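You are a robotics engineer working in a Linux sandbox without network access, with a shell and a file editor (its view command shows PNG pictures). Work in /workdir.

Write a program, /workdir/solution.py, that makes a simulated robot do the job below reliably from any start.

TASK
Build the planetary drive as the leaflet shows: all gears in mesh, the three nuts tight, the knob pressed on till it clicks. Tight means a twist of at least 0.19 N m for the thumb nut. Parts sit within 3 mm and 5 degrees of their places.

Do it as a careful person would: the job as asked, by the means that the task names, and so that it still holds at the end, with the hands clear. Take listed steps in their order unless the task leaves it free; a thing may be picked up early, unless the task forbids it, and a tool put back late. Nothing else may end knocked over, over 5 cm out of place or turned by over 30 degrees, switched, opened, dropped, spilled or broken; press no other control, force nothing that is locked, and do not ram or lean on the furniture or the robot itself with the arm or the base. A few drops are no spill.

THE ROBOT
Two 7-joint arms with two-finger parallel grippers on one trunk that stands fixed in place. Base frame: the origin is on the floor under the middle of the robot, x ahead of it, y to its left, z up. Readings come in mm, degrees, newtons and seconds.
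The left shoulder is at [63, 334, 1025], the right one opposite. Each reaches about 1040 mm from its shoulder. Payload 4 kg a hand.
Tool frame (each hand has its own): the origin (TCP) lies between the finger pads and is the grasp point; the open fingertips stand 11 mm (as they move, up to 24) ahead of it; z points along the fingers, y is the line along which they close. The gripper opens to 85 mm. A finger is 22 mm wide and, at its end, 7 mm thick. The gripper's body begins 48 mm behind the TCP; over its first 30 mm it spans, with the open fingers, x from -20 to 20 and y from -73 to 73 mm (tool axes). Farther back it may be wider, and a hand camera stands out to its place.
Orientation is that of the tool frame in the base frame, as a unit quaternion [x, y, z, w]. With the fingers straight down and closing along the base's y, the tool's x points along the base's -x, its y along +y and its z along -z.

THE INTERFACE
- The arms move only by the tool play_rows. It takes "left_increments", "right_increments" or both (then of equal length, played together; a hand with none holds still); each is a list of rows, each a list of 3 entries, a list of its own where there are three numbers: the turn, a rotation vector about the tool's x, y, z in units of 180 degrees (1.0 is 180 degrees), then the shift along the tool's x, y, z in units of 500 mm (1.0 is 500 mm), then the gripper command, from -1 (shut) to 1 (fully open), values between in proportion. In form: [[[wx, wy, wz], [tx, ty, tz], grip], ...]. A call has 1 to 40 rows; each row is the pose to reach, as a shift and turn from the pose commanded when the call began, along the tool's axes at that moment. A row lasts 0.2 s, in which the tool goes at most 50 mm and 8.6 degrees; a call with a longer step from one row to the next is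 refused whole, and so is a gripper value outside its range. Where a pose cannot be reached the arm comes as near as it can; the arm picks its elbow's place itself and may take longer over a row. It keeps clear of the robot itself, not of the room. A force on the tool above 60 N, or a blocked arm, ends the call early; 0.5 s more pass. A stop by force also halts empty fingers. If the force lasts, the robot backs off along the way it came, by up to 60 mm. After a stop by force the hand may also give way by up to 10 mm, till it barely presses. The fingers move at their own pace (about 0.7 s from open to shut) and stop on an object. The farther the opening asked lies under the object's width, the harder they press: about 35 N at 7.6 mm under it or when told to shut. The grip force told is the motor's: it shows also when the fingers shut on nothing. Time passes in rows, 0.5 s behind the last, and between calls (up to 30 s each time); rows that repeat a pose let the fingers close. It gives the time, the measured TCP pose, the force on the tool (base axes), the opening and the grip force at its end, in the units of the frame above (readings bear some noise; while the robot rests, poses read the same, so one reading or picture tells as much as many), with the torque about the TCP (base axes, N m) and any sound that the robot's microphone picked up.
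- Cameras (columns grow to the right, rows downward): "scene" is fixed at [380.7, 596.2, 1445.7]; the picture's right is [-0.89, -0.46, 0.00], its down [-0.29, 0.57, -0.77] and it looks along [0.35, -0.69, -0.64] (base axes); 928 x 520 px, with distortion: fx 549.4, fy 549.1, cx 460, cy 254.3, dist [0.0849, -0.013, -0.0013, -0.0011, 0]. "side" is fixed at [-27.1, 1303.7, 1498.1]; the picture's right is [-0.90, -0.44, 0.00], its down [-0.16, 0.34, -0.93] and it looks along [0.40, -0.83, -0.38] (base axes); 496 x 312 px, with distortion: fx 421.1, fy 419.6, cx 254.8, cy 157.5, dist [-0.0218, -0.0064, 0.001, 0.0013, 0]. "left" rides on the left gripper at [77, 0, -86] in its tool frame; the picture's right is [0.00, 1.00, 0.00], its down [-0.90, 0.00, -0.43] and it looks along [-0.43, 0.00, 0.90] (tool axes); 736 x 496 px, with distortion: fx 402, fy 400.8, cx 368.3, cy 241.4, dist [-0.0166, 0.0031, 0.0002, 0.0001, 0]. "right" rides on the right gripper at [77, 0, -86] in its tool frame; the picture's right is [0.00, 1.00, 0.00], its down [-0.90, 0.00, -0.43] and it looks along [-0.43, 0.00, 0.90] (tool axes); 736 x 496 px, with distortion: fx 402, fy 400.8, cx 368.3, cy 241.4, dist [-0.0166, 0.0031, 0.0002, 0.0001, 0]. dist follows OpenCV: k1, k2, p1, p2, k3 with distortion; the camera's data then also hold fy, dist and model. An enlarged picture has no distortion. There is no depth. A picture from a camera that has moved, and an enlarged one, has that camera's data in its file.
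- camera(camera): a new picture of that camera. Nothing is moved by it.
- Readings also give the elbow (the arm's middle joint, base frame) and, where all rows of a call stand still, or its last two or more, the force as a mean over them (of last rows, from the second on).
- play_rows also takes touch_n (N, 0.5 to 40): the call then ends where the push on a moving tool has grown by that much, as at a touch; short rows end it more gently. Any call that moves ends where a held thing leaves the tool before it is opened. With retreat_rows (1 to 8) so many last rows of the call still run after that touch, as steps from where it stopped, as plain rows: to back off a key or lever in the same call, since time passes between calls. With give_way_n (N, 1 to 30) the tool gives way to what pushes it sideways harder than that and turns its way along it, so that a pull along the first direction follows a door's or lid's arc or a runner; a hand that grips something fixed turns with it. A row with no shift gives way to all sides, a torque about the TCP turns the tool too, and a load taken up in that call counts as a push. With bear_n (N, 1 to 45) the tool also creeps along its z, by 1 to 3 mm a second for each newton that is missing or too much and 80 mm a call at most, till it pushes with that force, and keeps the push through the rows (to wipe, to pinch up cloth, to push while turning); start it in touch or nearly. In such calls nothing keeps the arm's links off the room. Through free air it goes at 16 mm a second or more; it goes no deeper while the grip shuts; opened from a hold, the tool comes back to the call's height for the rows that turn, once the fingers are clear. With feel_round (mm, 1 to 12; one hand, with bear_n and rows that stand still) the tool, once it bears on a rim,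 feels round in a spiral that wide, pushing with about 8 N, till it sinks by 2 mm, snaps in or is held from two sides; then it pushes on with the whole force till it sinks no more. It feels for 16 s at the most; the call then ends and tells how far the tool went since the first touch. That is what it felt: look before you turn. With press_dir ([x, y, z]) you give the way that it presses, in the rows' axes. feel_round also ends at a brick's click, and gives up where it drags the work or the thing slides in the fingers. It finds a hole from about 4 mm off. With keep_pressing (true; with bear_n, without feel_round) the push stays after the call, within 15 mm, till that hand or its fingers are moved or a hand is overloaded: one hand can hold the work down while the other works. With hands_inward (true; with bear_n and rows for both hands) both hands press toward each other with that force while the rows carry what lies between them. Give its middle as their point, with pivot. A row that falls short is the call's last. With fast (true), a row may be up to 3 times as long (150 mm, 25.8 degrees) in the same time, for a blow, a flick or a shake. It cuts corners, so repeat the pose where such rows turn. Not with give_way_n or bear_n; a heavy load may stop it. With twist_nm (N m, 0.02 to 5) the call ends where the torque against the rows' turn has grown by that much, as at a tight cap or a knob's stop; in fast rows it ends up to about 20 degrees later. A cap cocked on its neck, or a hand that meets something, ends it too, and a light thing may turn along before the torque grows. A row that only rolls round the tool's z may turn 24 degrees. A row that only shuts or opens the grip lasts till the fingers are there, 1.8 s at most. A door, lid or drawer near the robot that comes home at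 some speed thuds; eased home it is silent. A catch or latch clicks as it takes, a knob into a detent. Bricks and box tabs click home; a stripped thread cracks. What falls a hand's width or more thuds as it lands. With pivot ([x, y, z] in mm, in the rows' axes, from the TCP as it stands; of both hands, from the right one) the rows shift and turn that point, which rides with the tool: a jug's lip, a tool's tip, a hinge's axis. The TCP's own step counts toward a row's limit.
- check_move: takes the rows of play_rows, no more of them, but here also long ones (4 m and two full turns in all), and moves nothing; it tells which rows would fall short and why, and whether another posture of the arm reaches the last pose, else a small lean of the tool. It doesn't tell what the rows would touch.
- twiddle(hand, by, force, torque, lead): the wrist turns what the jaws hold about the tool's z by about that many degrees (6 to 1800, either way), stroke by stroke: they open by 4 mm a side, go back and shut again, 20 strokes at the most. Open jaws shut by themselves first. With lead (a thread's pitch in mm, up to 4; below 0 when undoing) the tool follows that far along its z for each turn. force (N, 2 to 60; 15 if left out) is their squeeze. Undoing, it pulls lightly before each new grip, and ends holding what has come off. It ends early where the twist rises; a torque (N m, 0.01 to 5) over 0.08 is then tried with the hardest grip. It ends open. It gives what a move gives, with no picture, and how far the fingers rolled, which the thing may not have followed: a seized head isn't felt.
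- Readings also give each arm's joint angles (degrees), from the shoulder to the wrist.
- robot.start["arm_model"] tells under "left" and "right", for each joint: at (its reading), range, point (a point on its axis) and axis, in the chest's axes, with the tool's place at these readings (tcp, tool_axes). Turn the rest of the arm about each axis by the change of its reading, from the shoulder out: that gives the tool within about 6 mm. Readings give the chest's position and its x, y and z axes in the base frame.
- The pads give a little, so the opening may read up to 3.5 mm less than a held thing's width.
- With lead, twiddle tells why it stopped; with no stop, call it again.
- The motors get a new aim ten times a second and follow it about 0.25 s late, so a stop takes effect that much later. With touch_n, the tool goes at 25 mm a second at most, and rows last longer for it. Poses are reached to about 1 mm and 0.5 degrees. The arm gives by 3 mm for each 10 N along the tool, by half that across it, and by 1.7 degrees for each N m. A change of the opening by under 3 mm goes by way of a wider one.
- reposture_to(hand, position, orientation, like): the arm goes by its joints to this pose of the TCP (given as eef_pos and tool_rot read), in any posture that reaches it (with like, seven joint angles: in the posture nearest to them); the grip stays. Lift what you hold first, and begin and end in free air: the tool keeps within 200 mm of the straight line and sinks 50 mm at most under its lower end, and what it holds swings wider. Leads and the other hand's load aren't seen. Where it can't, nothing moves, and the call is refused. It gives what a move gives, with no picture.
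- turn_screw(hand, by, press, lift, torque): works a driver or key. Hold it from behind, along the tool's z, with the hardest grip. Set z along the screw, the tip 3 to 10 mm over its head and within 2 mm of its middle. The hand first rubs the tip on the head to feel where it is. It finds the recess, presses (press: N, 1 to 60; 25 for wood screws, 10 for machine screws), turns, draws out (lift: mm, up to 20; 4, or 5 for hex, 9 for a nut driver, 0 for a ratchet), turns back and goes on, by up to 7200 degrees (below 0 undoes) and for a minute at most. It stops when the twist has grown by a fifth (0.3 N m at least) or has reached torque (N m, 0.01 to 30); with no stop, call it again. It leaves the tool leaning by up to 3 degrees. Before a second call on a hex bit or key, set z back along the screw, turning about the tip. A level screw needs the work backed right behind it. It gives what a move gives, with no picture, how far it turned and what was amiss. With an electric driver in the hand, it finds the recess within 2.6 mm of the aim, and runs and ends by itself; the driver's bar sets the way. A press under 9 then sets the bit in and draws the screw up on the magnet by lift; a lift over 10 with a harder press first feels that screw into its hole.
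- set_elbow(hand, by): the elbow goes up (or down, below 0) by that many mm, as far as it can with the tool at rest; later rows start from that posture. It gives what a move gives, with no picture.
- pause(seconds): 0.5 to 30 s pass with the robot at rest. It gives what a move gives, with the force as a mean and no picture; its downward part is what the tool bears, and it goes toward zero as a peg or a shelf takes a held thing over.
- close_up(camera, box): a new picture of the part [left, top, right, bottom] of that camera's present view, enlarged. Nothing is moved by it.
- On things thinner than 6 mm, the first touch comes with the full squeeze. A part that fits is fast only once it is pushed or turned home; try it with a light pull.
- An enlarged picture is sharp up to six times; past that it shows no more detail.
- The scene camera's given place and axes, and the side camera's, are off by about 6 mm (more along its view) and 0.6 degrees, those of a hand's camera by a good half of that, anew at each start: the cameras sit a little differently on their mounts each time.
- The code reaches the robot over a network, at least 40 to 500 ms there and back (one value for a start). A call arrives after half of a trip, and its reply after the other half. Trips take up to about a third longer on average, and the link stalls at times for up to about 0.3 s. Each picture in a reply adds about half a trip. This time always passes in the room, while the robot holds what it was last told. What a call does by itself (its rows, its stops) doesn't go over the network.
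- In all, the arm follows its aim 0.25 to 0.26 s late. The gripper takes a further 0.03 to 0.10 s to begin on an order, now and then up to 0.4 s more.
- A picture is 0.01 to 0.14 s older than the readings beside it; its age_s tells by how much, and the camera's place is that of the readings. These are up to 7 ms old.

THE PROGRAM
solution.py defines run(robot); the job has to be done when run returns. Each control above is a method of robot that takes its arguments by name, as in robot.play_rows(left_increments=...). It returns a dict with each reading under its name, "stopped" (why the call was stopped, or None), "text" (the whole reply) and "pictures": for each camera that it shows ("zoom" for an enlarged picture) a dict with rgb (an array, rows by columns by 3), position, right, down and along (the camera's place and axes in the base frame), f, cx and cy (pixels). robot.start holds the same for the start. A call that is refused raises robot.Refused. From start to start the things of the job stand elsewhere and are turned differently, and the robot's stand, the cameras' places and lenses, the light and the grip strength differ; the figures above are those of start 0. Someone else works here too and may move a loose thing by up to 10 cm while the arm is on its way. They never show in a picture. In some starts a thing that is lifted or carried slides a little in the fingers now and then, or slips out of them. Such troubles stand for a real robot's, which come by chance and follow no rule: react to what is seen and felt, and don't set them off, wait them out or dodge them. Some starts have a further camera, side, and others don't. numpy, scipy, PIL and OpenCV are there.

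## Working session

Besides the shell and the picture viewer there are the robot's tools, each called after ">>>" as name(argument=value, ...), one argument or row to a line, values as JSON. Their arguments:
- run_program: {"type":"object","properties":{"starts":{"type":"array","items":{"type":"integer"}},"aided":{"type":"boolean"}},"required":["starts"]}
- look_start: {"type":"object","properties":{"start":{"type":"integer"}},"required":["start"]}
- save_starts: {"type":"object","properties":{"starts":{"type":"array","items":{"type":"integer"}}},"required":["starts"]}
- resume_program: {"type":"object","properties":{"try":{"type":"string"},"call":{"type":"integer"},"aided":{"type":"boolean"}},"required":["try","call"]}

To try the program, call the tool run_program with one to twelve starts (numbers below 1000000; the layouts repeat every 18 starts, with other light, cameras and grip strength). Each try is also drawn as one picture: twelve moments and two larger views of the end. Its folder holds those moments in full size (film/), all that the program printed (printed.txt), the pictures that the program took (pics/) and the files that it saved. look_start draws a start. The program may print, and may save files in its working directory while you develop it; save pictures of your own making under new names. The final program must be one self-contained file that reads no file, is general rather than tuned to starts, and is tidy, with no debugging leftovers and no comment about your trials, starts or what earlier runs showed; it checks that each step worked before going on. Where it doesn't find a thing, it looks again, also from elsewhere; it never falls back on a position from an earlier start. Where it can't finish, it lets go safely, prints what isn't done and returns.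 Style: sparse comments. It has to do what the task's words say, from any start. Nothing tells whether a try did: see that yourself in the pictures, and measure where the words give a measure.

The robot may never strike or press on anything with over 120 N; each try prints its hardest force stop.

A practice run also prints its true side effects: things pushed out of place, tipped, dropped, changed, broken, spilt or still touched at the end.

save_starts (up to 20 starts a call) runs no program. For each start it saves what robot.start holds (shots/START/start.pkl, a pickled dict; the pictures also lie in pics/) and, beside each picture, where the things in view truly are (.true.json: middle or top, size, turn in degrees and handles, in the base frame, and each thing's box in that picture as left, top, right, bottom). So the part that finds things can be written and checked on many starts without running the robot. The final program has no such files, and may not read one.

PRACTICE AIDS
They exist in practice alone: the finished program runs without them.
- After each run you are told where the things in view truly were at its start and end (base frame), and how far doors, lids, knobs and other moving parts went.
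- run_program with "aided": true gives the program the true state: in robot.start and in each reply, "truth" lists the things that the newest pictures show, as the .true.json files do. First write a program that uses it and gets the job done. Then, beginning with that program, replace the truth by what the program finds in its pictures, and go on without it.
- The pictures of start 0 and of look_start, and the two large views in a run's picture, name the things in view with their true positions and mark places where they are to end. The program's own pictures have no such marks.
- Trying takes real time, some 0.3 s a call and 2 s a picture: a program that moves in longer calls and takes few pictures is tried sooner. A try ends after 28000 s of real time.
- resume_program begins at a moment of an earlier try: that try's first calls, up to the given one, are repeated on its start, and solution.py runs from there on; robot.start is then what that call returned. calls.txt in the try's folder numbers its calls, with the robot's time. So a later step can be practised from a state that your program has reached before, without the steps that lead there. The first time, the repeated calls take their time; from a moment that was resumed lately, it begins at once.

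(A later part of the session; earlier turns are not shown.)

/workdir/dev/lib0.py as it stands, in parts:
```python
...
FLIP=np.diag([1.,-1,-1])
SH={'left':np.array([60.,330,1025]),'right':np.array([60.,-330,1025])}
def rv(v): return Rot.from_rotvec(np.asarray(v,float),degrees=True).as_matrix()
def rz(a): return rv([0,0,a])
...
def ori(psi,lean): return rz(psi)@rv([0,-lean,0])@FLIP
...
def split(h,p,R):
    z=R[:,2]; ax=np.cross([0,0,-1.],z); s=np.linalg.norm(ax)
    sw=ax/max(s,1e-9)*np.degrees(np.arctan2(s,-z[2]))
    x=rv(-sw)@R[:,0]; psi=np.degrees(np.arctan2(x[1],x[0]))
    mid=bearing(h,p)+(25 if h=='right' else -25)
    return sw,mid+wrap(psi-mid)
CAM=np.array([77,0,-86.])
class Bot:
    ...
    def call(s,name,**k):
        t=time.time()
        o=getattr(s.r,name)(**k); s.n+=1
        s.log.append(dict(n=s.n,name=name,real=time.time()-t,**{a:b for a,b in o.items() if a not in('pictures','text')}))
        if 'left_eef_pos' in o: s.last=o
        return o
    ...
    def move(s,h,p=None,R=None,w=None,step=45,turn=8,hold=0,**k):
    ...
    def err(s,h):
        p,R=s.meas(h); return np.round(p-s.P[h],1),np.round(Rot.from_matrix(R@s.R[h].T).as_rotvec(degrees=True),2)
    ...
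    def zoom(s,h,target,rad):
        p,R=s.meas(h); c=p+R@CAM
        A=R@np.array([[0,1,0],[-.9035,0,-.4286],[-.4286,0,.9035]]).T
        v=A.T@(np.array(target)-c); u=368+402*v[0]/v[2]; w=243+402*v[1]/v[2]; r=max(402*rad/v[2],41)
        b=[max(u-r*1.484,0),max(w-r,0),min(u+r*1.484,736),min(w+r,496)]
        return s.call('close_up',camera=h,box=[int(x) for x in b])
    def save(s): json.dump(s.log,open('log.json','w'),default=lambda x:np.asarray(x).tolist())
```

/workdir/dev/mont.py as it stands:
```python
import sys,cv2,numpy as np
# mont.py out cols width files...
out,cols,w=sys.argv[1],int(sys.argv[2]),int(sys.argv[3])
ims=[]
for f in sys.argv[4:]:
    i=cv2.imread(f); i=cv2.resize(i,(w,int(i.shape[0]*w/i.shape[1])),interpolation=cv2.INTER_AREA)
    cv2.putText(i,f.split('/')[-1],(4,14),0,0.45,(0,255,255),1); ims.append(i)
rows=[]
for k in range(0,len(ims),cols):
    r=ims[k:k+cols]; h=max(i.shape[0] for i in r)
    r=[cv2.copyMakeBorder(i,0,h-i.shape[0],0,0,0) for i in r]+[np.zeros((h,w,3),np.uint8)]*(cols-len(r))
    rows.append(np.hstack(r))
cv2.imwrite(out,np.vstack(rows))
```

>>> run_program(
  starts=[0],
  aided=true,
)

```text
start 0: the program crashed; ended at 106 s after 63 calls; force stops 0; side effects: none; picture: runs/003_start0/film.png
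truly, at the start (base frame, mm): drive base middle [721.0, -102.0, 783.0], turned -83.0 degrees; brass bush middle [656.0, -514.0, 746.0], turned -176.0 degrees; planet gear middle [600.0, 239.0, 755.0], turned 155.0 degrees; brass bush middle [566.0, -261.0, 748.0], turned 59.0 degrees; planet gear middle [578.0, -40.0, 747.0], turned -94.0 degrees; brass bush middle [535.0, -207.0, 748.0], turned -119.0 degrees; planet gear middle [880.0, 164.0, 747.0], turned 167.0 degrees; sun gear middle [528.0, -470.0, 762.0], turned -45.0 degrees; ring gear middle [723.0, 95.0, 755.0], turned -86.0 degrees; gear cover middle [759.0, -443.0, 756.0], turned -73.0 degrees; thumb nut middle [696.0, -319.0, 755.0], turned -129.0 degrees; thumb nut middle [566.0, -149.0, 747.0], turned -112.0 degrees; thumb nut middle [561.0, -304.0, 747.0], turned -90.0 degrees; hand knob middle [583.0, 144.0, 758.0], turned 143.0 degrees; sun gear board middle [706.0, -369.0, 744.0], turned -90.0 degrees; ring gear board middle [692.0, 140.0, 744.0], turned -86.0 degrees
truly, at the end (base frame, mm): drive base middle [721.0, -102.0, 783.0], turned -83.0 degrees; brass bush middle [656.0, -514.0, 746.0], turned -176.0 degrees; planet gear middle [600.0, 239.0, 755.0], turned 155.0 degrees; brass bush middle [566.0, -261.0, 748.0], turned 59.0 degrees; planet gear middle [578.0, -40.0, 747.0], turned -94.0 degrees; brass bush middle [535.0, -207.0, 748.0], turned -119.0 degrees; planet gear middle [880.0, 164.0, 747.0], turned 167.0 degrees; sun gear middle [528.0, -470.0, 762.0], turned -45.0 degrees; ring gear middle [723.0, 95.0, 755.0], turned -86.0 degrees; gear cover middle [759.0, -443.0, 756.0], turned -73.0 degrees; thumb nut middle [696.0, -319.0, 755.0], turned -129.0 degrees; thumb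 nut middle [566.0, -149.0, 747.0], turned -112.0 degrees; thumb nut middle [561.0, -304.0, 747.0], turned -90.0 degrees; hand knob middle [583.0, 144.0, 758.0], turned 143.0 degrees; ring gear board middle [692.0, 140.0, 744.0], turned -86.0 degrees; sun gear board middle [706.0, -369.0, 744.0], turned -90.0 degrees
 64.0, -13.0, 134.2, 4.4, -91.2, 13.5]
gear cover (array([ 2. , -3. ,  1.1]), array([-0.05, -0.  ,  0.23])) [384.1, -293.1, 1290.1]
gear cover (array([ 0.5, -0.4,  0.3]), array([ 0.18, -0.03,  0.16])) [381.4, -105.2, 1181.9]
sun gear (array([-3.6, -0.2, -0.2]), array([ 0.07, -0.17,  0.01])) [262.7, -332.3, 1396.4]
sun gear (array([ 21.6, -12.4,  20.9]), array([12.57, 21.9 , -0.13])) [310.9, -387.0, 1358.2]
brass bush (array([ 32.5, -17.9,  27.1]), array([12.59, 22.08, -0.07])) [331.8, -166.5, 1306.7]
brass bush (array([ 23.2, -12.5,  50.9]), array([12.62, 21.94,  0.05])) [162.0, -30.8, 1304.9]
thumb nut (array([ 36.8, -22.8,  52. ]), array([12.73, 22.16, -0.06])) [302.6, -113.9, 1291.3]
thumb nut (array([ 47.1, -26.4,  81.2]), array([21.62, 37.1 , -0.15])) [165.8, -32.5, 1303.1]
STOP stopped in row 6 (right hand): the arm was blocked; the commanded pose is now the measured one
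a (array([-163.6,   13.5,   -2.5]), array([ 10.89, -14.59, -25.25])) [436.3, 222.2, 1188.1] [16.8, 67.4, 1.4, 2.7, -24.5, 101.4, 96.0]
a (array([-154.3,   72. ,  -33.2]), array([ 10.77, -14.47, -25.12])) [327.2, 358.2, 1348.0] [-4.2, 40.4, -44.5, 113.6, -37.2, -23.7, 80.3]
a (array([-195.4,   95.7,  -64.8]), array([ 11.11, -14.55, -25.21])) [327.9, 127.1, 1273.1] [38.0, 53.7, -39.4, 106.6, -66.7, -83.2, 47.6]
a (array([-181.1,   52.2,  -32. ]), array([ 10.9 , -14.4 , -25.05])) [357.9, 350.7, 1322.2] [-2.2, 45.9, -66.2, 90.9, -101.1, -49.0, 145.6]
a (array([-155.3,    0.7,   23.5]), array([20.97, -5.91, -5.47])) [435.6, 474.3, 1145.2] [-19.1, 74.5, -99.5, 90.8, -88.1, -61.6, 175.5]
ring gear (array([-133.9,   45.2,   52.5]), array([20.87, -6.27, -5.56]))
Traceback (most recent call last):
  File "solution.py", line 84, in run
    if rad>80: b.zoom(h,c+[65,0,0],20)
               ~~~~~~^^^^^^^^^^^^^^^^^
  File "solution.py", line 55, in zoom
    return s.call('close_up',camera=h,box=[int(x) for x in b])
           ~~~~~~^^^^^^^^^^^^^^^^^^^^^^^^^^^^^^^^^^^^^^^^^^^^^
  File "solution.py", line 25, in call
    o=getattr(s.r,name)(**k); s.n+=1
Refused: -131 is not a number from 0 to 496
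```

```bash
cd /workdir; ls runs runs/003*; cat runs/003*/printed.txt
```

```text
runs:
002_start0
003_start0

runs/003_start0:
calls.txt
film
film.png
log.json
pics
printed.txt
solution.py
a (array([-151.2,  -38.4,   19.1]), array([-10.44, -13.28,  28.6 ])) [436.4, -342.6, 1204.1] [-0.9, 65.3, -39.1, 1.9, 17.8, 111.6, 113.0] 1.18 3.1
b (array([-151.3,  -38.7,   19.5]), array([-10.54, -13.33,  28.49]))
['stopped', 'text', 'taken', 'truth', 'pictures'] 0.83
STOP stopped in row 14 (right hand): the arm was blocked (upper arm on something outside); the commanded pose is now the measured one
a (array([0., 0., 0.]), array([0., 0., 0.])) [226.8, -484.0, 1379.7] [-40.7, 33.4, -50.0, 109.4, -8.1, 9.7, 74.7] 1.32 8.3
b (array([0.3, 0. , 0.2]), array([-0.1 ,  0.04,  0.15]))
['stopped', 'text', 'taken', 'truth', 'pictures'] 0.63
a (array([-30.4, -34.7,  -5. ]), array([ 1.25,  4.17, 17.64])) [400.3, -129.6, 1174.3] [31.7, 68.9, 35.9, 2.1, -7.2, 94.8, -56.1] 1.61 14.1
b (array([-30.6, -34.8,  -5.3]), array([ 1.26,  4.29, 17.73]))
['stopped', 'text', 'taken', 'truth', 'pictures'] 0.58
a (array([-33.4,  19.6,  -2.6]), array([ -3.76,  -0.32, -18.1 ])) [424.0, -188.8, 1181.3] [22.2, 67.7, 42.5, 1.5, -30.8, 94.2, -21.1] 1.62 18.6
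b (array([-33.3,  19.5,  -2.7]), array([ -3.76,  -0.32, -18.1 ]))
['stopped', 'text', 'taken', 'truth', 'pictures'] 0.99
a (array([-63.1,  29.2,   3.2]), array([ -3.88,   0.02, -17.99])) [320.5, -406.4, 1344.1] [-14.8, 40.7, -21.9, 87.4, -43.8, 22.9, 81.8] 1.35 23.9
b (array([-63.1,  29. ,   3.3]), array([ -3.84,   0.04, -18.09]))
['stopped', 'text', 'taken', 'truth', 'pictures'] 0.91
a (array([-21.6,  61.8,  -6.5]), array([ -3.65,  -0.33, -17.84])) [273.2, -106.9, 1311.5] [48.1, 46.5, 34.8, 74.3, -18.0, 48.6, -13.4]
a (array([-7.1, 42. ,  4.9]), array([-1.37,  9.88, -5.17])) [420.9, -140.1, 1137.5] [28.8, 75.4, -59.2, 42.9, 91.4, 100.7, -106.5]
STOP stopped in row 21 (right hand): the arm was blocked (forearm on something outside); the commanded pose is now the measured one
a (array([0., 0., 0.]), array([0., 0., 0.])) [443.4, -487.9, 1088.9] [-20.7, 81.8, -93.7, 77.2, 77.5, 65.3, -8.3]
a (array([-0.7, -1.3,  0.4]), array([-0.08,  0.08,  0.13])) [436.3, -294.5, 1208.5] [6.6, 64.0, -13.0, 134.2, 4.4, -91.2, 13.5]
gear cover (array([ 2. , -3. ,  1.1]), array([-0.05, -0.  ,  0.23])) [384.1, -293.1, 1290.1]
gear cover (array([ 0.5, -0.4,  0.3]), array([ 0.18, -0.03,  0.16])) [381.4, -105.2, 1181.9]
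sun gear (array([-3.6, -0.2, -0.2]), array([ 0.07, -0.17,  0.01])) [262.7, -332.3, 1396.4]
sun gear (array([ 21.6, -12.4,  20.9]), array([12.57, 21.9 , -0.13])) [310.9, -387.0, 1358.2]
brass bush (array([ 32.5, -17.9,  27.1]), array([12.59, 22.08, -0.07])) [331.8, -166.5, 1306.7]
brass bush (array([ 23.2, -12.5,  50.9]), array([12.62, 21.94,  0.05])) [162.0, -30.8, 1304.9]
thumb nut (array([ 36.8, -22.8,  52. ]), array([12.73, 22.16, -0.06])) [302.6, -113.9, 1291.3]
thumb nut (array([ 47.1, -26.4,  81.2]), array([21.62, 37.1 , -0.15])) [165.8, -32.5, 1303.1]
STOP stopped in row 6 (right hand): the arm was blocked; the commanded pose is now the measured one
a (array([-163.6,   13.5,   -2.5]), array([ 10.89, -14.59, -25.25])) [436.3, 222.2, 1188.1] [16.8, 67.4, 1.4, 2.7, -24.5, 101.4, 96.0]
a (array([-154.3,   72. ,  -33.2]), array([ 10.77, -14.47, -25.12])) [327.2, 358.2, 1348.0] [-4.2, 40.4, -44.5, 113.6, -37.2, -23.7, 80.3]
a (array([-195.4,   95.7,  -64.8]), array([ 11.11, -14.55, -25.21])) [327.9, 127.1, 1273.1] [38.0, 53.7, -39.4, 106.6, -66.7, -83.2, 47.6]
a (array([-181.1,   52.2,  -32. ]), array([ 10.9 , -14.4 , -25.05])) [357.9, 350.7, 1322.2] [-2.2, 45.9, -66.2, 90.9, -101.1, -49.0, 145.6]
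a (array([-155.3,    0.7,   23.5]), array([20.97, -5.91, -5.47])) [435.6, 474.3, 1145.2] [-19.1, 74.5, -99.5, 90.8, -88.1, -61.6, 175.5]
ring gear (array([-133.9,   45.2,   52.5]), array([20.87, -6.27, -5.56]))
Traceback (most recent call last):
  File "solution.py", line 84, in run
    if rad>80: b.zoom(h,c+[65,0,0],20)
               ~~~~~~^^^^^^^^^^^^^^^^^
  File "solution.py", line 55, in zoom
    return s.call('close_up',camera=h,box=[int(x) for x in b])
           ~~~~~~^^^^^^^^^^^^^^^^^^^^^^^^^^^^^^^^^^^^^^^^^^^^^
  File "solution.py", line 25, in call
    o=getattr(s.r,name)(**k); s.n+=1
Refused: -131 is not a number from 0 to 496
```

View /workdir/runs/003_start0/film.png

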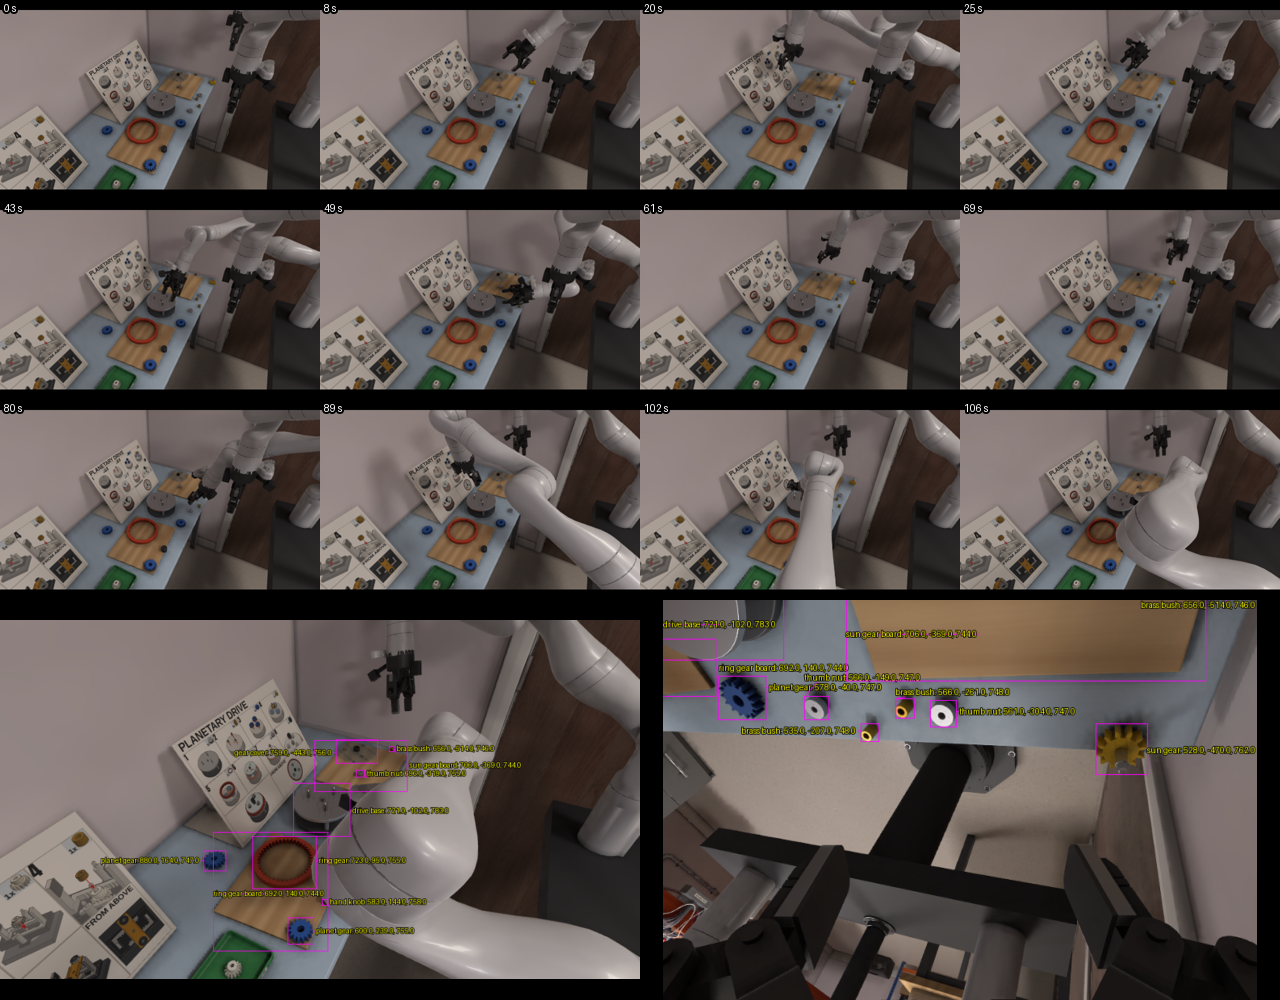

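```bash
cd /workdir; f=($(ls runs/003_start0/pics/*.png | grep -v 000_)); echo ${#f[@]}; python3 dev/mont.py tmp/a.png 5 380 ${f[@]}; python3 - <<'E'
import pickle,numpy as np
for s in range(0,18,2):
    d=pickle.load(open(f'shots/{s}/start.pkl','rb'))
    for h in('left','right'):
        p=d['pictures'][h]; print(s,h,p['f'],p['fy'],p['cx'],p['cy'],p['dist'],np.round(p['position']-d[h+'_eef_pos'],1),p['along'],p['right'])
E
```

```text
28
0 left 402.0 400.8 368.3 241.4 [-0.0166  0.0031  0.0002  0.0001  0.    ] [-77.3   0.2  87.7] [ 4.286e-01  3.000e-04 -9.035e-01] [1.e-04 1.e+00 3.e-04]
0 right 402.0 400.8 368.3 241.4 [-0.0166  0.0031  0.0002  0.0001  0.    ] [-76.7   0.1  87. ] [ 4.289e-01  5.000e-04 -9.034e-01] [1.e-04 1.e+00 6.e-04]
2 left 402.0 400.8 368.3 241.4 [-0.0166  0.0031  0.0002  0.0001  0.    ] [-76.6   0.5  87.4] [ 0.4298  0.0012 -0.9029] [-4.0e-04  1.0e+00  1.1e-03]
2 right 402.0 400.8 368.3 241.4 [-0.0166  0.0031  0.0002  0.0001  0.    ] [-76.7   0.   86.9] [ 4.309e-01  9.000e-04 -9.024e-01] [-8.e-04  1.e+00  8.e-04]
4 left 402.0 400.8 368.3 241.4 [-0.0166  0.0031  0.0002  0.0001  0.    ] [-76.8  -0.4  87.3] [ 0.431   0.0012 -0.9023] [3.0e-04 1.0e+00 1.5e-03]
4 right 402.0 400.8 368.3 241.4 [-0.0166  0.0031  0.0002  0.0001  0.    ] [-76.5   0.4  86.4] [ 0.4308  0.0017 -0.9024] [-3.0e-04  1.0e+00  1.7e-03]
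6 left 402.0 400.8 368.3 241.4 [-0.0166  0.0031  0.0002  0.0001  0.    ] [-76.9  -0.3  86.7] [ 4.313e-01 -1.000e-04 -9.023e-01] [8.e-04 1.e+00 2.e-04]
6 right 402.0 400.8 368.3 241.4 [-0.0166  0.0031  0.0002  0.0001  0.    ] [-76.9   0.   86.8] [ 4.307e-01  6.000e-04 -9.025e-01] [0.002  1.     0.0016]
8 left 402.0 400.8 368.3 241.4 [-0.0166  0.0031  0.0002  0.0001  0.    ] [-77.1   0.5  87.1] [ 4.307e-01 -4.000e-04 -9.025e-01] [ 3.e-04  1.e+00 -4.e-04]
8 right 402.0 400.8 368.3 241.4 [-0.0166  0.0031  0.0002  0.0001  0.    ] [-76.8   0.1  86.6] [ 4.310e-01 -2.000e-04 -9.023e-01] [9.e-04 1.e+00 3.e-04]
10 left 402.0 400.8 368.3 241.4 [-0.0166  0.0031  0.0002  0.0001  0.    ] [-76.9   0.6  87.1] [ 4.299e-01  4.000e-04 -9.029e-01] [-1.e-04  1.e+00  3.e-04]
10 right 402.0 400.8 368.3 241.4 [-0.0166  0.0031  0.0002  0.0001  0.    ] [-77.1  -0.1  86.8] [ 4.296e-01  2.000e-04 -9.030e-01] [-5.e-04  1.e+00  1.e-04]
12 left 402.0 400.8 368.3 241.4 [-0.0166  0.0031  0.0002  0.0001  0.    ] [-77.3   0.   87.4] [ 4.307e-01 -5.000e-04 -9.025e-01] [ 8.e-04  1.e+00 -2.e-04]
12 right 402.0 400.8 368.3 241.4 [-0.0166  0.0031  0.0002  0.0001  0.    ] [-76.7   0.1  86.9] [ 4.307e-01 -6.000e-04 -9.025e-01] [ 7.e-04  1.e+00 -3.e-04]
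14 left 402.0 400.8 368.3 241.4 [-0.0166  0.0031  0.0002  0.0001  0.    ] [-77.1  -0.3  87.5] [ 4.302e-01 -6.000e-04 -9.027e-01] [ 2.e-04  1.e+00 -5.e-04]
14 right 402.0 400.8 368.3 241.4 [-0.0166  0.0031  0.0002  0.0001  0.    ] [-76.9   0.1  87.1] [ 4.305e-01 -5.000e-04 -9.025e-01] [ 6.e-04  1.e+00 -3.e-04]
16 left 402.0 400.8 368.3 241.4 [-0.0166  0.0031  0.0002  0.0001  0.    ] [-76.9  -0.3  87.4] [ 4.312e-01 -5.000e-04 -9.023e-01] [-1.e-03  1.e+00 -9.e-04]
16 right 402.0 400.8 368.3 241.4 [-0.0166  0.0031  0.0002  0.0001  0.    ] [-76.9   0.1  86.9] [ 4.324e-01  1.000e-04 -9.016e-01] [-1.9e-03  1.0e+00 -8.0e-04]
```

View /workdir/tmp/a.png

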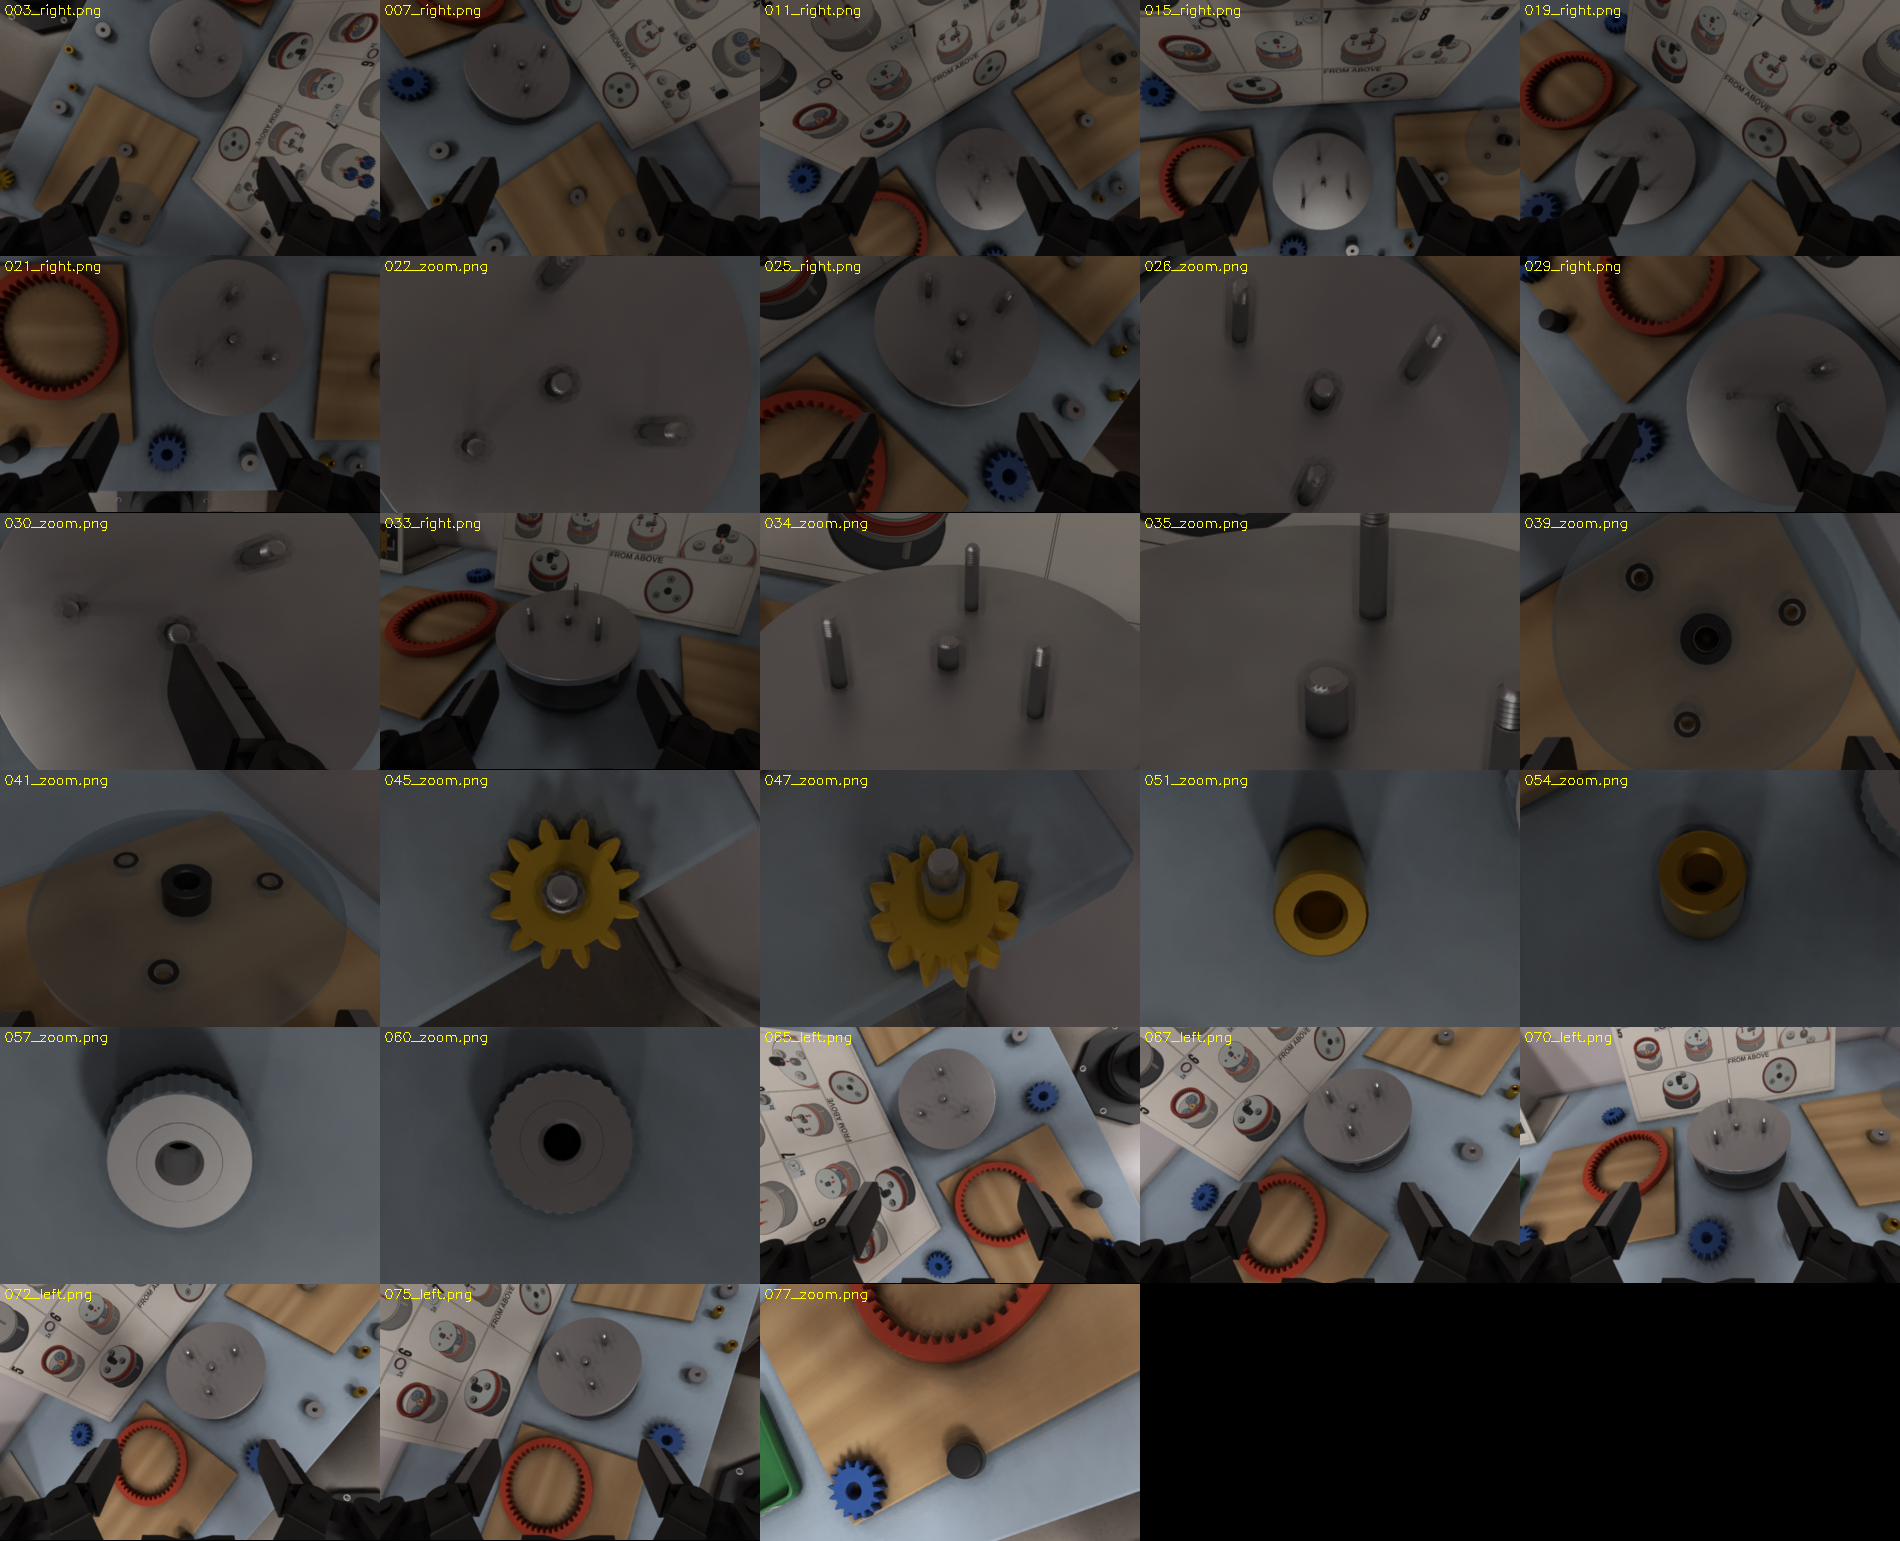

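```bash
cd /workdir; cat > dev/an1.py <<'E'
import json,glob,pickle,sys,numpy as np,cv2
from scipy.spatial.transform import Rotation as Rot
from scipy.optimize import least_squares
np.set_printoptions(precision=2,suppress=True,linewidth=170)
run='runs/003_start0'
log=json.load(open(run+'/log.json'))
st=pickle.load(open('shots/0/start.pkl','rb'))
files=[f for f in sorted(glob.glob(run+'/pics/*.png')) if '000_' not in f]
def fk(h,q):
    m=st['arm_model'][h]; R=np.eye(3); t=np.zeros(3)
    for a,p,d in zip(m['axis'],m['point'],np.array(q)-m['at']):
        r=Rot.from_rotvec(np.array(a)*d,degrees=True).as_matrix(); t=t+R@(np.array(p)-r@p); R=R@r
    return R@m['tcp']+t+st['chest position'],R@np.array(m['tool_axes']).T
k=0;last=None;V={'left':[],'right':[]}
for e in log:
    if e['name'] in('camera','close_up'):
        f=files[k];k+=1; c=json.load(open(f[:-3]+'json')); h='left' if int(f.split('/')[-1][:3])>62 else 'right'
        p=np.array(last[h+'_eef_pos']);R=Rot.from_quat(last[h+'_tool_rot']).as_matrix()
        A=np.array([c['right'],c['down'],c['along']]).T
        pf,Rf=fk(h,last[h+'_joint angles'])
        print(f[-13:],R.T@(c['position']-p),np.round(Rot.from_matrix(R.T@A).as_rotvec(degrees=True),2),'fk',pf-p,Rot.from_matrix(Rf@R.T).as_rotvec(degrees=True))
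        if 'zoom' not in f: V[h].append((c,A,cv2.imread(f)))
    else: last=e
sift=cv2.SIFT_create(contrastThreshold=0.02)
for h in V:
    F=[]
    for c,A,im in V[h]:
        g=cv2.cvtColor(im,6); g=np.clip(g*(200/np.percentile(g,95)),0,255).astype('u1'); m=np.full(g.shape,255,'u1'); m[295:,:260]=0;m[295:,480:]=0
        kp,d=sift.detectAndCompute(g,m); K=np.array([[c['f'],0,c['cx']],[0,c['fy'],c['cy']],[0,0,1]])
        F.append((np.array([k.pt for k in kp]),d))
    M=[]
    def rays(i,pts,x):
        c,A,_=V[h][i]; K=np.array([[c['f']*(1+x[6]/100),0,c['cx']+x[7]],[0,c['fy']*(1+x[6]/100),c['cy']+x[8]],[0,0,1]])
        u=cv2.undistortPoints(pts[:,None],K,np.array(c['dist'],float))[:,0]; u=np.c_[u,np.ones(len(u))]
        u=u@(A@Rot.from_rotvec(x[3:6],degrees=True).as_matrix()).T
        return c['position']+A@x[:3],u/np.linalg.norm(u,axis=1)[:,None]
    def res1(m,x):
        o1,a=rays(m[0],m[2],x);o2,b=rays(m[1],m[3],x); n=np.cross(a,b); return n@(o2-o1)/np.linalg.norm(n,axis=1)
    for i in range(len(F)):
        for j in range(i):
            mm=[a for a,b in cv2.BFMatcher().knnMatch(F[i][1],F[j][1],2) if a.distance<.7*b.distance]
            if len(mm)<8: continue
            m=(i,j,F[i][0][[a.queryIdx for a in mm]],F[j][0][[a.trainIdx for a in mm]]); ok=abs(res1(m,np.zeros(9)))<8
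            if ok.sum()>8: M.append((i,j,m[2][ok],m[3][ok]))
    for n in (6,9):
        r=least_squares(lambda x:np.concatenate([res1(m,np.r_[x,np.zeros(9-n)]) for m in M]),np.zeros(n),loss='cauchy',f_scale=.4)
        print(h,r.x,len(r.fun),np.median(abs(r.fun)),np.sqrt(np.diag(np.linalg.inv(r.jac.T@r.jac)))*.3)
    print([(m[0],m[1],len(m[2]),round(float(np.median(res1(m,r.x))),2)) for m in M])
E
python3 dev/an1.py; python3 - <<'E'
import json
log=json.load(open('/workdir/runs/003_start0/log.json'))
print({k:v for k,v in log[0].items() if k!='truth'})
print(set(k for e in log for k in e))
E
```

```text
003_right.png [ 77.08  -0.18 -86.65] [-19.84 -20.    88.33] fk [-0.58  0.47  0.06] [-0.    0.    0.16]
007_right.png [ 77.54   0.38 -86.74] [-19.97 -20.11  88.51] fk [-0.19 -0.01 -0.37] [ 0.    0.03 -0.08]
011_right.png [ 77.11   0.24 -86.86] [-20.13 -20.11  88.39] fk [-0.17  0.23 -0.57] [ 0.04  0.08 -0.02]
015_right.png [ 77.3   -0.14 -87.11] [-20.06 -20.04  88.38] fk [ 0.34 -0.37 -0.42] [-0.03  0.02 -0.1 ]
019_right.png [ 77.56  -0.22 -86.92] [-19.91 -20.07  88.41] fk [-0.55  0.68 -0.28] [0.1  0.05 0.06]
021_right.png [ 77.21   0.18 -87.34] [-19.98 -20.13  88.37] fk [ 0.23 -0.24  0.18] [ 0.02 -0.04  0.01]
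/022_zoom.png [ 77.28   0.1  -87.54] [-19.97 -20.12  88.37] fk [ 0.23 -0.24  0.18] [ 0.02 -0.04  0.01]
025_right.png [ 77.38   0.26 -86.79] [-20.1  -20.07  88.22] fk [-0.04  0.47  0.4 ] [ 0.12 -0.    0.07]
/026_zoom.png [ 77.43   0.25 -86.62] [-20.11 -20.08  88.2 ] fk [-0.04  0.47  0.4 ] [ 0.12 -0.    0.07]
029_right.png [ 77.28  -0.51 -87.15] [-19.87 -20.13  88.39] fk [0.54 0.15 0.65] [ 0.08 -0.03 -0.04]
/030_zoom.png [ 77.16  -0.39 -87.24] [-19.84 -20.13  88.4 ] fk [0.54 0.15 0.65] [ 0.08 -0.03 -0.04]
033_right.png [ 77.77  -0.04 -86.03] [-19.97 -20.14  88.43] fk [-0.12  0.41  0.21] [-0.01 -0.02  0.13]
/034_zoom.png [ 77.67  -0.04 -86.01] [-19.97 -20.16  88.44] fk [-0.12  0.41  0.21] [-0.01 -0.02  0.13]
/035_zoom.png [ 77.58  -0.04 -85.98] [-19.98 -20.17  88.44] fk [-0.12  0.41  0.21] [-0.01 -0.02  0.13]
/039_zoom.png [ 77.05  -0.16 -87.29] [-20.1  -20.04  88.33] fk [-0.54 -0.21 -0.25] [ 0.    0.05 -0.02]
/041_zoom.png [ 77.66   0.17 -86.29] [-20.13 -20.14  88.28] fk [-0.12  0.4  -0.17] [0.01 0.08 0.09]
/045_zoom.png [ 77.08  -0.13 -86.68] [-20.1  -20.    88.35] fk [-0.01  0.35 -0.21] [-0.04 -0.01  0.04]
/047_zoom.png [ 77.46  -0.22 -86.46] [-20.06 -20.14  88.29] fk [0.47 0.21 0.06] [ 0.05 -0.04  0.09]
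/051_zoom.png [ 76.78   0.22 -87.24] [-19.98 -20.11  88.37] fk [-0.4   0.07  0.35] [ 0.09 -0.03 -0.07]
/054_zoom.png [ 77.5   -0.27 -86.82] [-20.16 -19.93  88.42] fk [-0.02  0.16  0.06] [-0.02  0.03 -0.11]
/057_zoom.png [ 76.68  -0.18 -87.04] [-20.06 -20.    88.41] fk [ 0.34 -0.47 -0.38] [-0.1  -0.05 -0.02]
/060_zoom.png [ 76.88  -0.1  -86.99] [-20.07 -19.97  88.37] fk [-0.09  0.19 -0.27] [-0.01 -0.03 -0.06]
/065_left.png [ 77.48   0.31 -87.49] [-20.13 -19.94  88.33] fk [-0.34 -0.05 -0.5 ] [0.15 0.   0.01]
/067_left.png [ 77.63   0.01 -87.27] [-20.07 -20.04  88.28] fk [ 0.07 -0.3   0.54] [-0.04 -0.06  0.11]
/070_left.png [ 77.94  -0.37 -87.07] [-20.09 -20.08  88.39] fk [0.11 0.25 0.  ] [ 0.01 -0.    0.03]
/072_left.png [ 77.13  -0.1  -87.38] [-20.17 -19.96  88.38] fk [-0.5  -0.34 -0.54] [-0.03  0.09 -0.1 ]
/075_left.png [ 77.8    0.19 -87.65] [-20.05 -19.98  88.47] fk [0.11 0.14 0.19] [-0.06 -0.1  -0.09]
/077_zoom.png [ 76.66   0.09 -87.95] [-20.07 -19.98  88.4 ] fk [0.41 0.33 0.25] [-0.05 -0.11  0.08]
left [ 0.89  1.83 -4.39  0.02 -0.11 -0.51] 1341 0.18526457995115542 [0.21 0.2  0.85 0.02 0.03 0.07]
left [ 0.54  1.64 -4.27  0.09 -0.14 -0.53  0.14 -0.64 -0.65] 1341 0.1867577073700941 [0.26 0.26 0.97 0.05 0.05 0.07 0.25 0.41 0.4 ]
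[(1, 0, 82, -0.07), (2, 0, 81, 0.09), (2, 1, 129, 0.1), (3, 0, 77, 0.07), (3, 1, 204, 0.13), (3, 2, 113, -0.02), (4, 0, 119, -0.06), (4, 1, 231, -0.03), (4, 2, 103, -0.09), (4, 3, 202, -0.11)]
right [ 0.66  0.39 -5.21 -0.18  0.21  0.15] 1739 0.2061624028827915 [0.09 0.09 0.11 0.02 0.01 0.01]
right [ 0.47  0.32 -4.77 -0.15  0.14  0.12 -0.17 -0.73 -0.33] 1739 0.20486401947458902 [0.12 0.1  0.31 0.03 0.02 0.02 0.1  0.19 0.27]
[(1, 0, 105, -0.03), (2, 0, 139, 0.04), (2, 1, 36, 0.08), (3, 0, 121, -0.03), (3, 1, 17, -0.14), (3, 2, 246, -0.01), (4, 0, 205, 0.07), (4, 1, 145, 0.01), (4, 2, 106, 0.11), (4, 3, 73, -0.05), (5, 2, 11, -0.32), (5, 3, 11, -0.23), (6, 5, 27, 0.23), (7, 5, 22, -0.16), (7, 6, 10, -0.21), (8, 0, 91, -0.02), (8, 1, 100, 0.02), (8, 2, 89, 0.21), (8, 3, 42, 0.01), (8, 4, 143, -0.02)]
{'n': 1, 'name': 'play_rows', 'real': 1.1825764179229736, 'stopped': None, 't': 3.1, 'left_eef_pos': [375.3, 25.3, 1015.3], 'left_tool_rot': [0.0, 1.0, 0.0, 0.0], 'left_wrist_force': [-0.1, 0.6, 0.0], 'left_moment': [-0.02, -0.01, 0.03], 'left_gripper_width': 85.2, 'left_finger_force': 0.1, 'left_joint angles': [40.4, 19.5, -4.8, 88.5, 1.7, 72.0, 134.5], 'left_elbow': [169.1, 243.8, 1420.4], 'right_eef_pos': [728.8, -233.5, 1040.4], 'right_tool_rot': [0.482, 0.86, 0.147, -0.081], 'right_wrist_force': [-0.5, -0.5, 0.0], 'right_moment': [0.01, -0.01, 0.02], 'right_gripper_width': 85.4, 'right_finger_force': 0.0, 'right_joint angles': [-0.9, 65.3, -39.1, 1.9, 17.8, 111.6, 113.0], 'right_elbow': [436.4, -342.6, 1204.1], 'right hand out of reach, approached as far as the arm can': 'row 10 (row 10: joint 4 at its end (1 is at the shoulder); short by 31.0 mm and 6.0 degrees)', "right joints allow a turn about the tool's z of": [280.0, -60.0], 'chest position': [-0.1, 0.1, 1024.7], 'chest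 axes': [[1.0, 0.0, 0.0], [0.0, 1.0, 0.0], [0.0, 0.0, 1.0]]}
{'1.57 times; it has an f, cx and cy of its own', '2.63 times; it has an f, cx and cy of its own', '6.03 times; it has an f, cx and cy of its own', 'left_gripper_width', 'the right upper arm leant on something, up to 26 N', '1.90 times; it has an f, cx and cy of its own', 'left_elbow', 't', 'stopped in row 6 (right hand)', '2.07 times; it has an f, cx and cy of its own', 'the right forearm leant on something, up to 55 N', 'the right forearm leant on something, up to 4 N', 'left_finger_force', 'stopped', 'right_moment', "left joints allow a turn about the tool's z of", 'right_elbow', '2.10 times; it has an f, cx and cy of its own', 'the right forearm leant on something, up to 6 N', '3.24 times; it has an f, cx and cy of its own', 'right_eef_pos', 'right_tool_rot', "right joints allow a turn about the tool's z of", 'chest position', 'left hand out of reach, approached as far as the arm can', 'right_finger_force', 'left_wrist_force', 'right_joint angles', 'truth', 'stopped in row 21 (right hand)', 'name', 'real', 'taken', 'right_gripper_width', 'the right forearm leant on something, up to 7 N', 'right hand out of reach, approached as far as the arm can', 'chest axes', 'hardest press of base, trunk or arm so far', 'stops so far', '2.42 times; it has an f, cx and cy of its own', '3.01 times; it has an f, cx and cy of its own', 'left_mean force', 'the right forearm leant on something, up to 8 N', 'n', 'right_mean force', '6.02 times; it has an f, cx and cy of its own', 'left_joint angles', 'right_wrist_force', 'stopped in row 14 (right hand)', 'the right forearm leant on something, up to 89 N', '3.32 times; it has an f, cx and cy of its own', 'left_eef_pos', 'left_moment', 'left_tool_rot'}
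```

```bash
cd /workdir; cat > dev/kin0.py <<'E'
UP,FORE,WR=421.,314.4,309.5
SIGN={'left':np.array([-1,1,1,1,1,1,1.]),'right':np.array([1,1,-1,1,-1,1,-1.])}
def ry(a): return rv([0,a,0])
class Kin:
    def __init__(s,st,h):
        s.h=h; s.m=st['arm_model'][h]; s.chest=np.array([0,0,1024.8])
    def fk(s,q):
        m=s.m; R=np.eye(3); t=s.chest.copy(); P=[];A=[]
        for a,p,d in zip(m['axis'],m['point'],np.array(q)-m['at']):
            P.append(R@p+t);A.append(R@a)
            r=rv(np.array(a)*d); t=t+R@(np.array(p)-r@p); R=R@r
        return R@m['tcp']+t,R@np.array(m['tool_axes']).T,np.array(P),np.array(A)
    def refine(s,q,p,R,n=6,W=np.ones(7)):
        q=np.array(q,float)
        for _ in range(n):
            pp,RR,P,A=s.fk(q); J=np.vstack([np.cross(A,pp-P).T/1000,A.T])*W
            e=np.r_[(p-pp)/1000,Rot.from_matrix(R@RR.T).as_rotvec()]
            q+=W*np.degrees(J.T@np.linalg.solve(J@J.T+1e-5*np.eye(6),e))
        return q
    def ik(s,p,R,sw):
        S=SH[s.h]; W=p-WR*R[:,2]; d=np.linalg.norm(W-S); u=(W-S)/d
        if d>732: return None
        a=(UP**2-FORE**2+d*d)/(2*d); up=np.array([0,0,1.])-u*u[2]; up/=np.linalg.norm(up)
        E=S+a*u+np.sqrt(UP**2-a*a)*(up*np.cos(np.radians(sw))+np.cross(up,u)*np.sin(np.radians(sw)))
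        M=np.eye(3); q=[]
        for v in (E-S,W-E,R[:,2]):
            v=M.T@v; q+=[np.degrees(np.arctan2(v[1],v[0])),np.degrees(np.arctan2(np.hypot(*v[:2]),v[2]))]; M=M@rz(q[-2])@ry(q[-1])
        v=M.T@R@s.fk(np.zeros(7))[1].T[:,0]; q.append(np.degrees(np.arctan2(v[1],v[0])))
        return s.refine(np.array(q)*SIGN[s.h],p,R)
def post(b,K,h,p,R,sw):
    p=np.array(p,float); q=K[h].ik(p,R,sw)
    if q is None: print('unreachable'); return False
    t=b.last['t']
    try: o=b.call('reposture_to',hand=h,position=p.tolist(),orientation=Rot.from_matrix(R).as_quat().tolist(),like=q.tolist())
    except b.r.Refused as e: print('refused',e,q.round()); return False
    b.P[h],b.R[h]=p,R
    print('post',q.round(),(np.array(o[h+'_joint angles'])-q).round(),*b.err(h),round(o['t']-t,1),o['stopped'] or '',extra(o)); return True
def extra(o): return [l for l in o['text'].split('\n') if not l.startswith(('t:','left_','right_','chest','right joints','left joints'))]
def lin(b,K,h,p,R=None,**k):
    p=np.array(p,float); R=b.R[h] if R is None else R; q=np.array(b.last[h+'_joint angles']); q0=q.copy()
    p0=b.P[h]; a0,b0=split(h,p0,b.R[h]); a1,b1=split(h,p,R)
    for t in np.linspace(0,1,20): q=K[h].refine(q,p0+(p-p0)*t,rv(a0+(a1-a0)*t)@rz(b0+(b1-b0)*t)@FLIP,2)
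    t=b.last['t']; o=b.move(h,p,R,**k)
    print('lin',(q-q0).round(),(np.array(o[h+'_joint angles'])-q).round(),*b.err(h),round(o['t']-t,1),extra(o))
def vpose(target,psi,lean,dist):
    R=ori(psi,lean); return np.array(target)-R@np.array([-.43,0,.903])*dist-R@CAM,R
E
cat > dev/e2.py <<'E'
def run(robot):
    np.set_printoptions(suppress=True,linewidth=200)
    b=Bot(robot); T=robot.start['truth']; K={h:Kin(robot.start,h) for h in SH}
    get=lambda n:[np.array(t['centre']) for t in T if t['name']==n]
    try:
        print(K['left'].fk(np.zeros(7))[1].round(2),K['right'].fk(np.zeros(7))[1].round(2),K['left'].fk(np.zeros(7))[2].round(),K['right'].fk(np.zeros(7))[2].round())
        h='left'; c=robot.start['pictures']['side']; p=np.array([560,200,950.])
        v=c['position']-(p+[0,0,80]); v/=np.linalg.norm(v); z=np.array([0,0,-1.]); z-=v*(v@z); z/=np.linalg.norm(z)
        def shot():
            u=p-z*95-c['position']; u=np.array([u@c['right'],u@c['down']])/(u@c['along'])*c['f']+[c['cx'],c['cy']]
            b.call('close_up',camera='side',box=[int(u[0]-66),int(u[1]-42),int(u[0]+66),int(u[1]+42)])
        for R in (np.array([np.cross(v,z),v,z]).T,np.array([-v,np.cross(z,-v),z]).T):
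            post(b,K,h,p,R,0)
            for w in (85,30,0): b.move(h,w=w); print(b.last['t'],b.last['left_gripper_width']); shot()
        for n,i,rad in [('ring gear',0,85),('planet gear',0,32),('hand knob',0,20)]:
            c=get(n)[i]
            for psi,lean,d in [(-20,25,190),(-60,0,190),(-40,55,190)]:
                if post(b,K,h,*vpose(c,psi,lean,d),20):
                    b.move(h,w=85); print(*b.err(h)); b.zoom(h,c,rad)
                    if rad>80: b.zoom(h,c+[65,0,0],20)
        post(b,K,h,[450,330,1000],ori(-30,0),20)
        h='right'
        post(b,K,h,[600,-200,950],ori(90,10),20)
        post(b,K,h,[700,-100,900],ori(20,15),20)
        for p,R in [([700,-100,900],ori(70,15)),([700,-100,900],ori(-30,15)),([700,-100,900],ori(20,15)),([560,-250,880],ori(20,15)),([560,-250,820],ori(20,15)),([560,-250,880],ori(20,15)),([700,-100,900],ori(20,15)),([780,-380,880],ori(0,25)),([700,-100,900],ori(20,15))]:
            lin(b,K,h,p,R)
            if b.last['right_elbow'][1]<-400: post(b,K,h,p,R,20)
        for _ in range(3): b.call('pause',seconds=1); print(*b.err(h),b.last['right_elbow'])
    finally: b.save()
E
cat dev/lib0.py dev/kin0.py dev/e2.py > solution.py
```

```text
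(no output)
```

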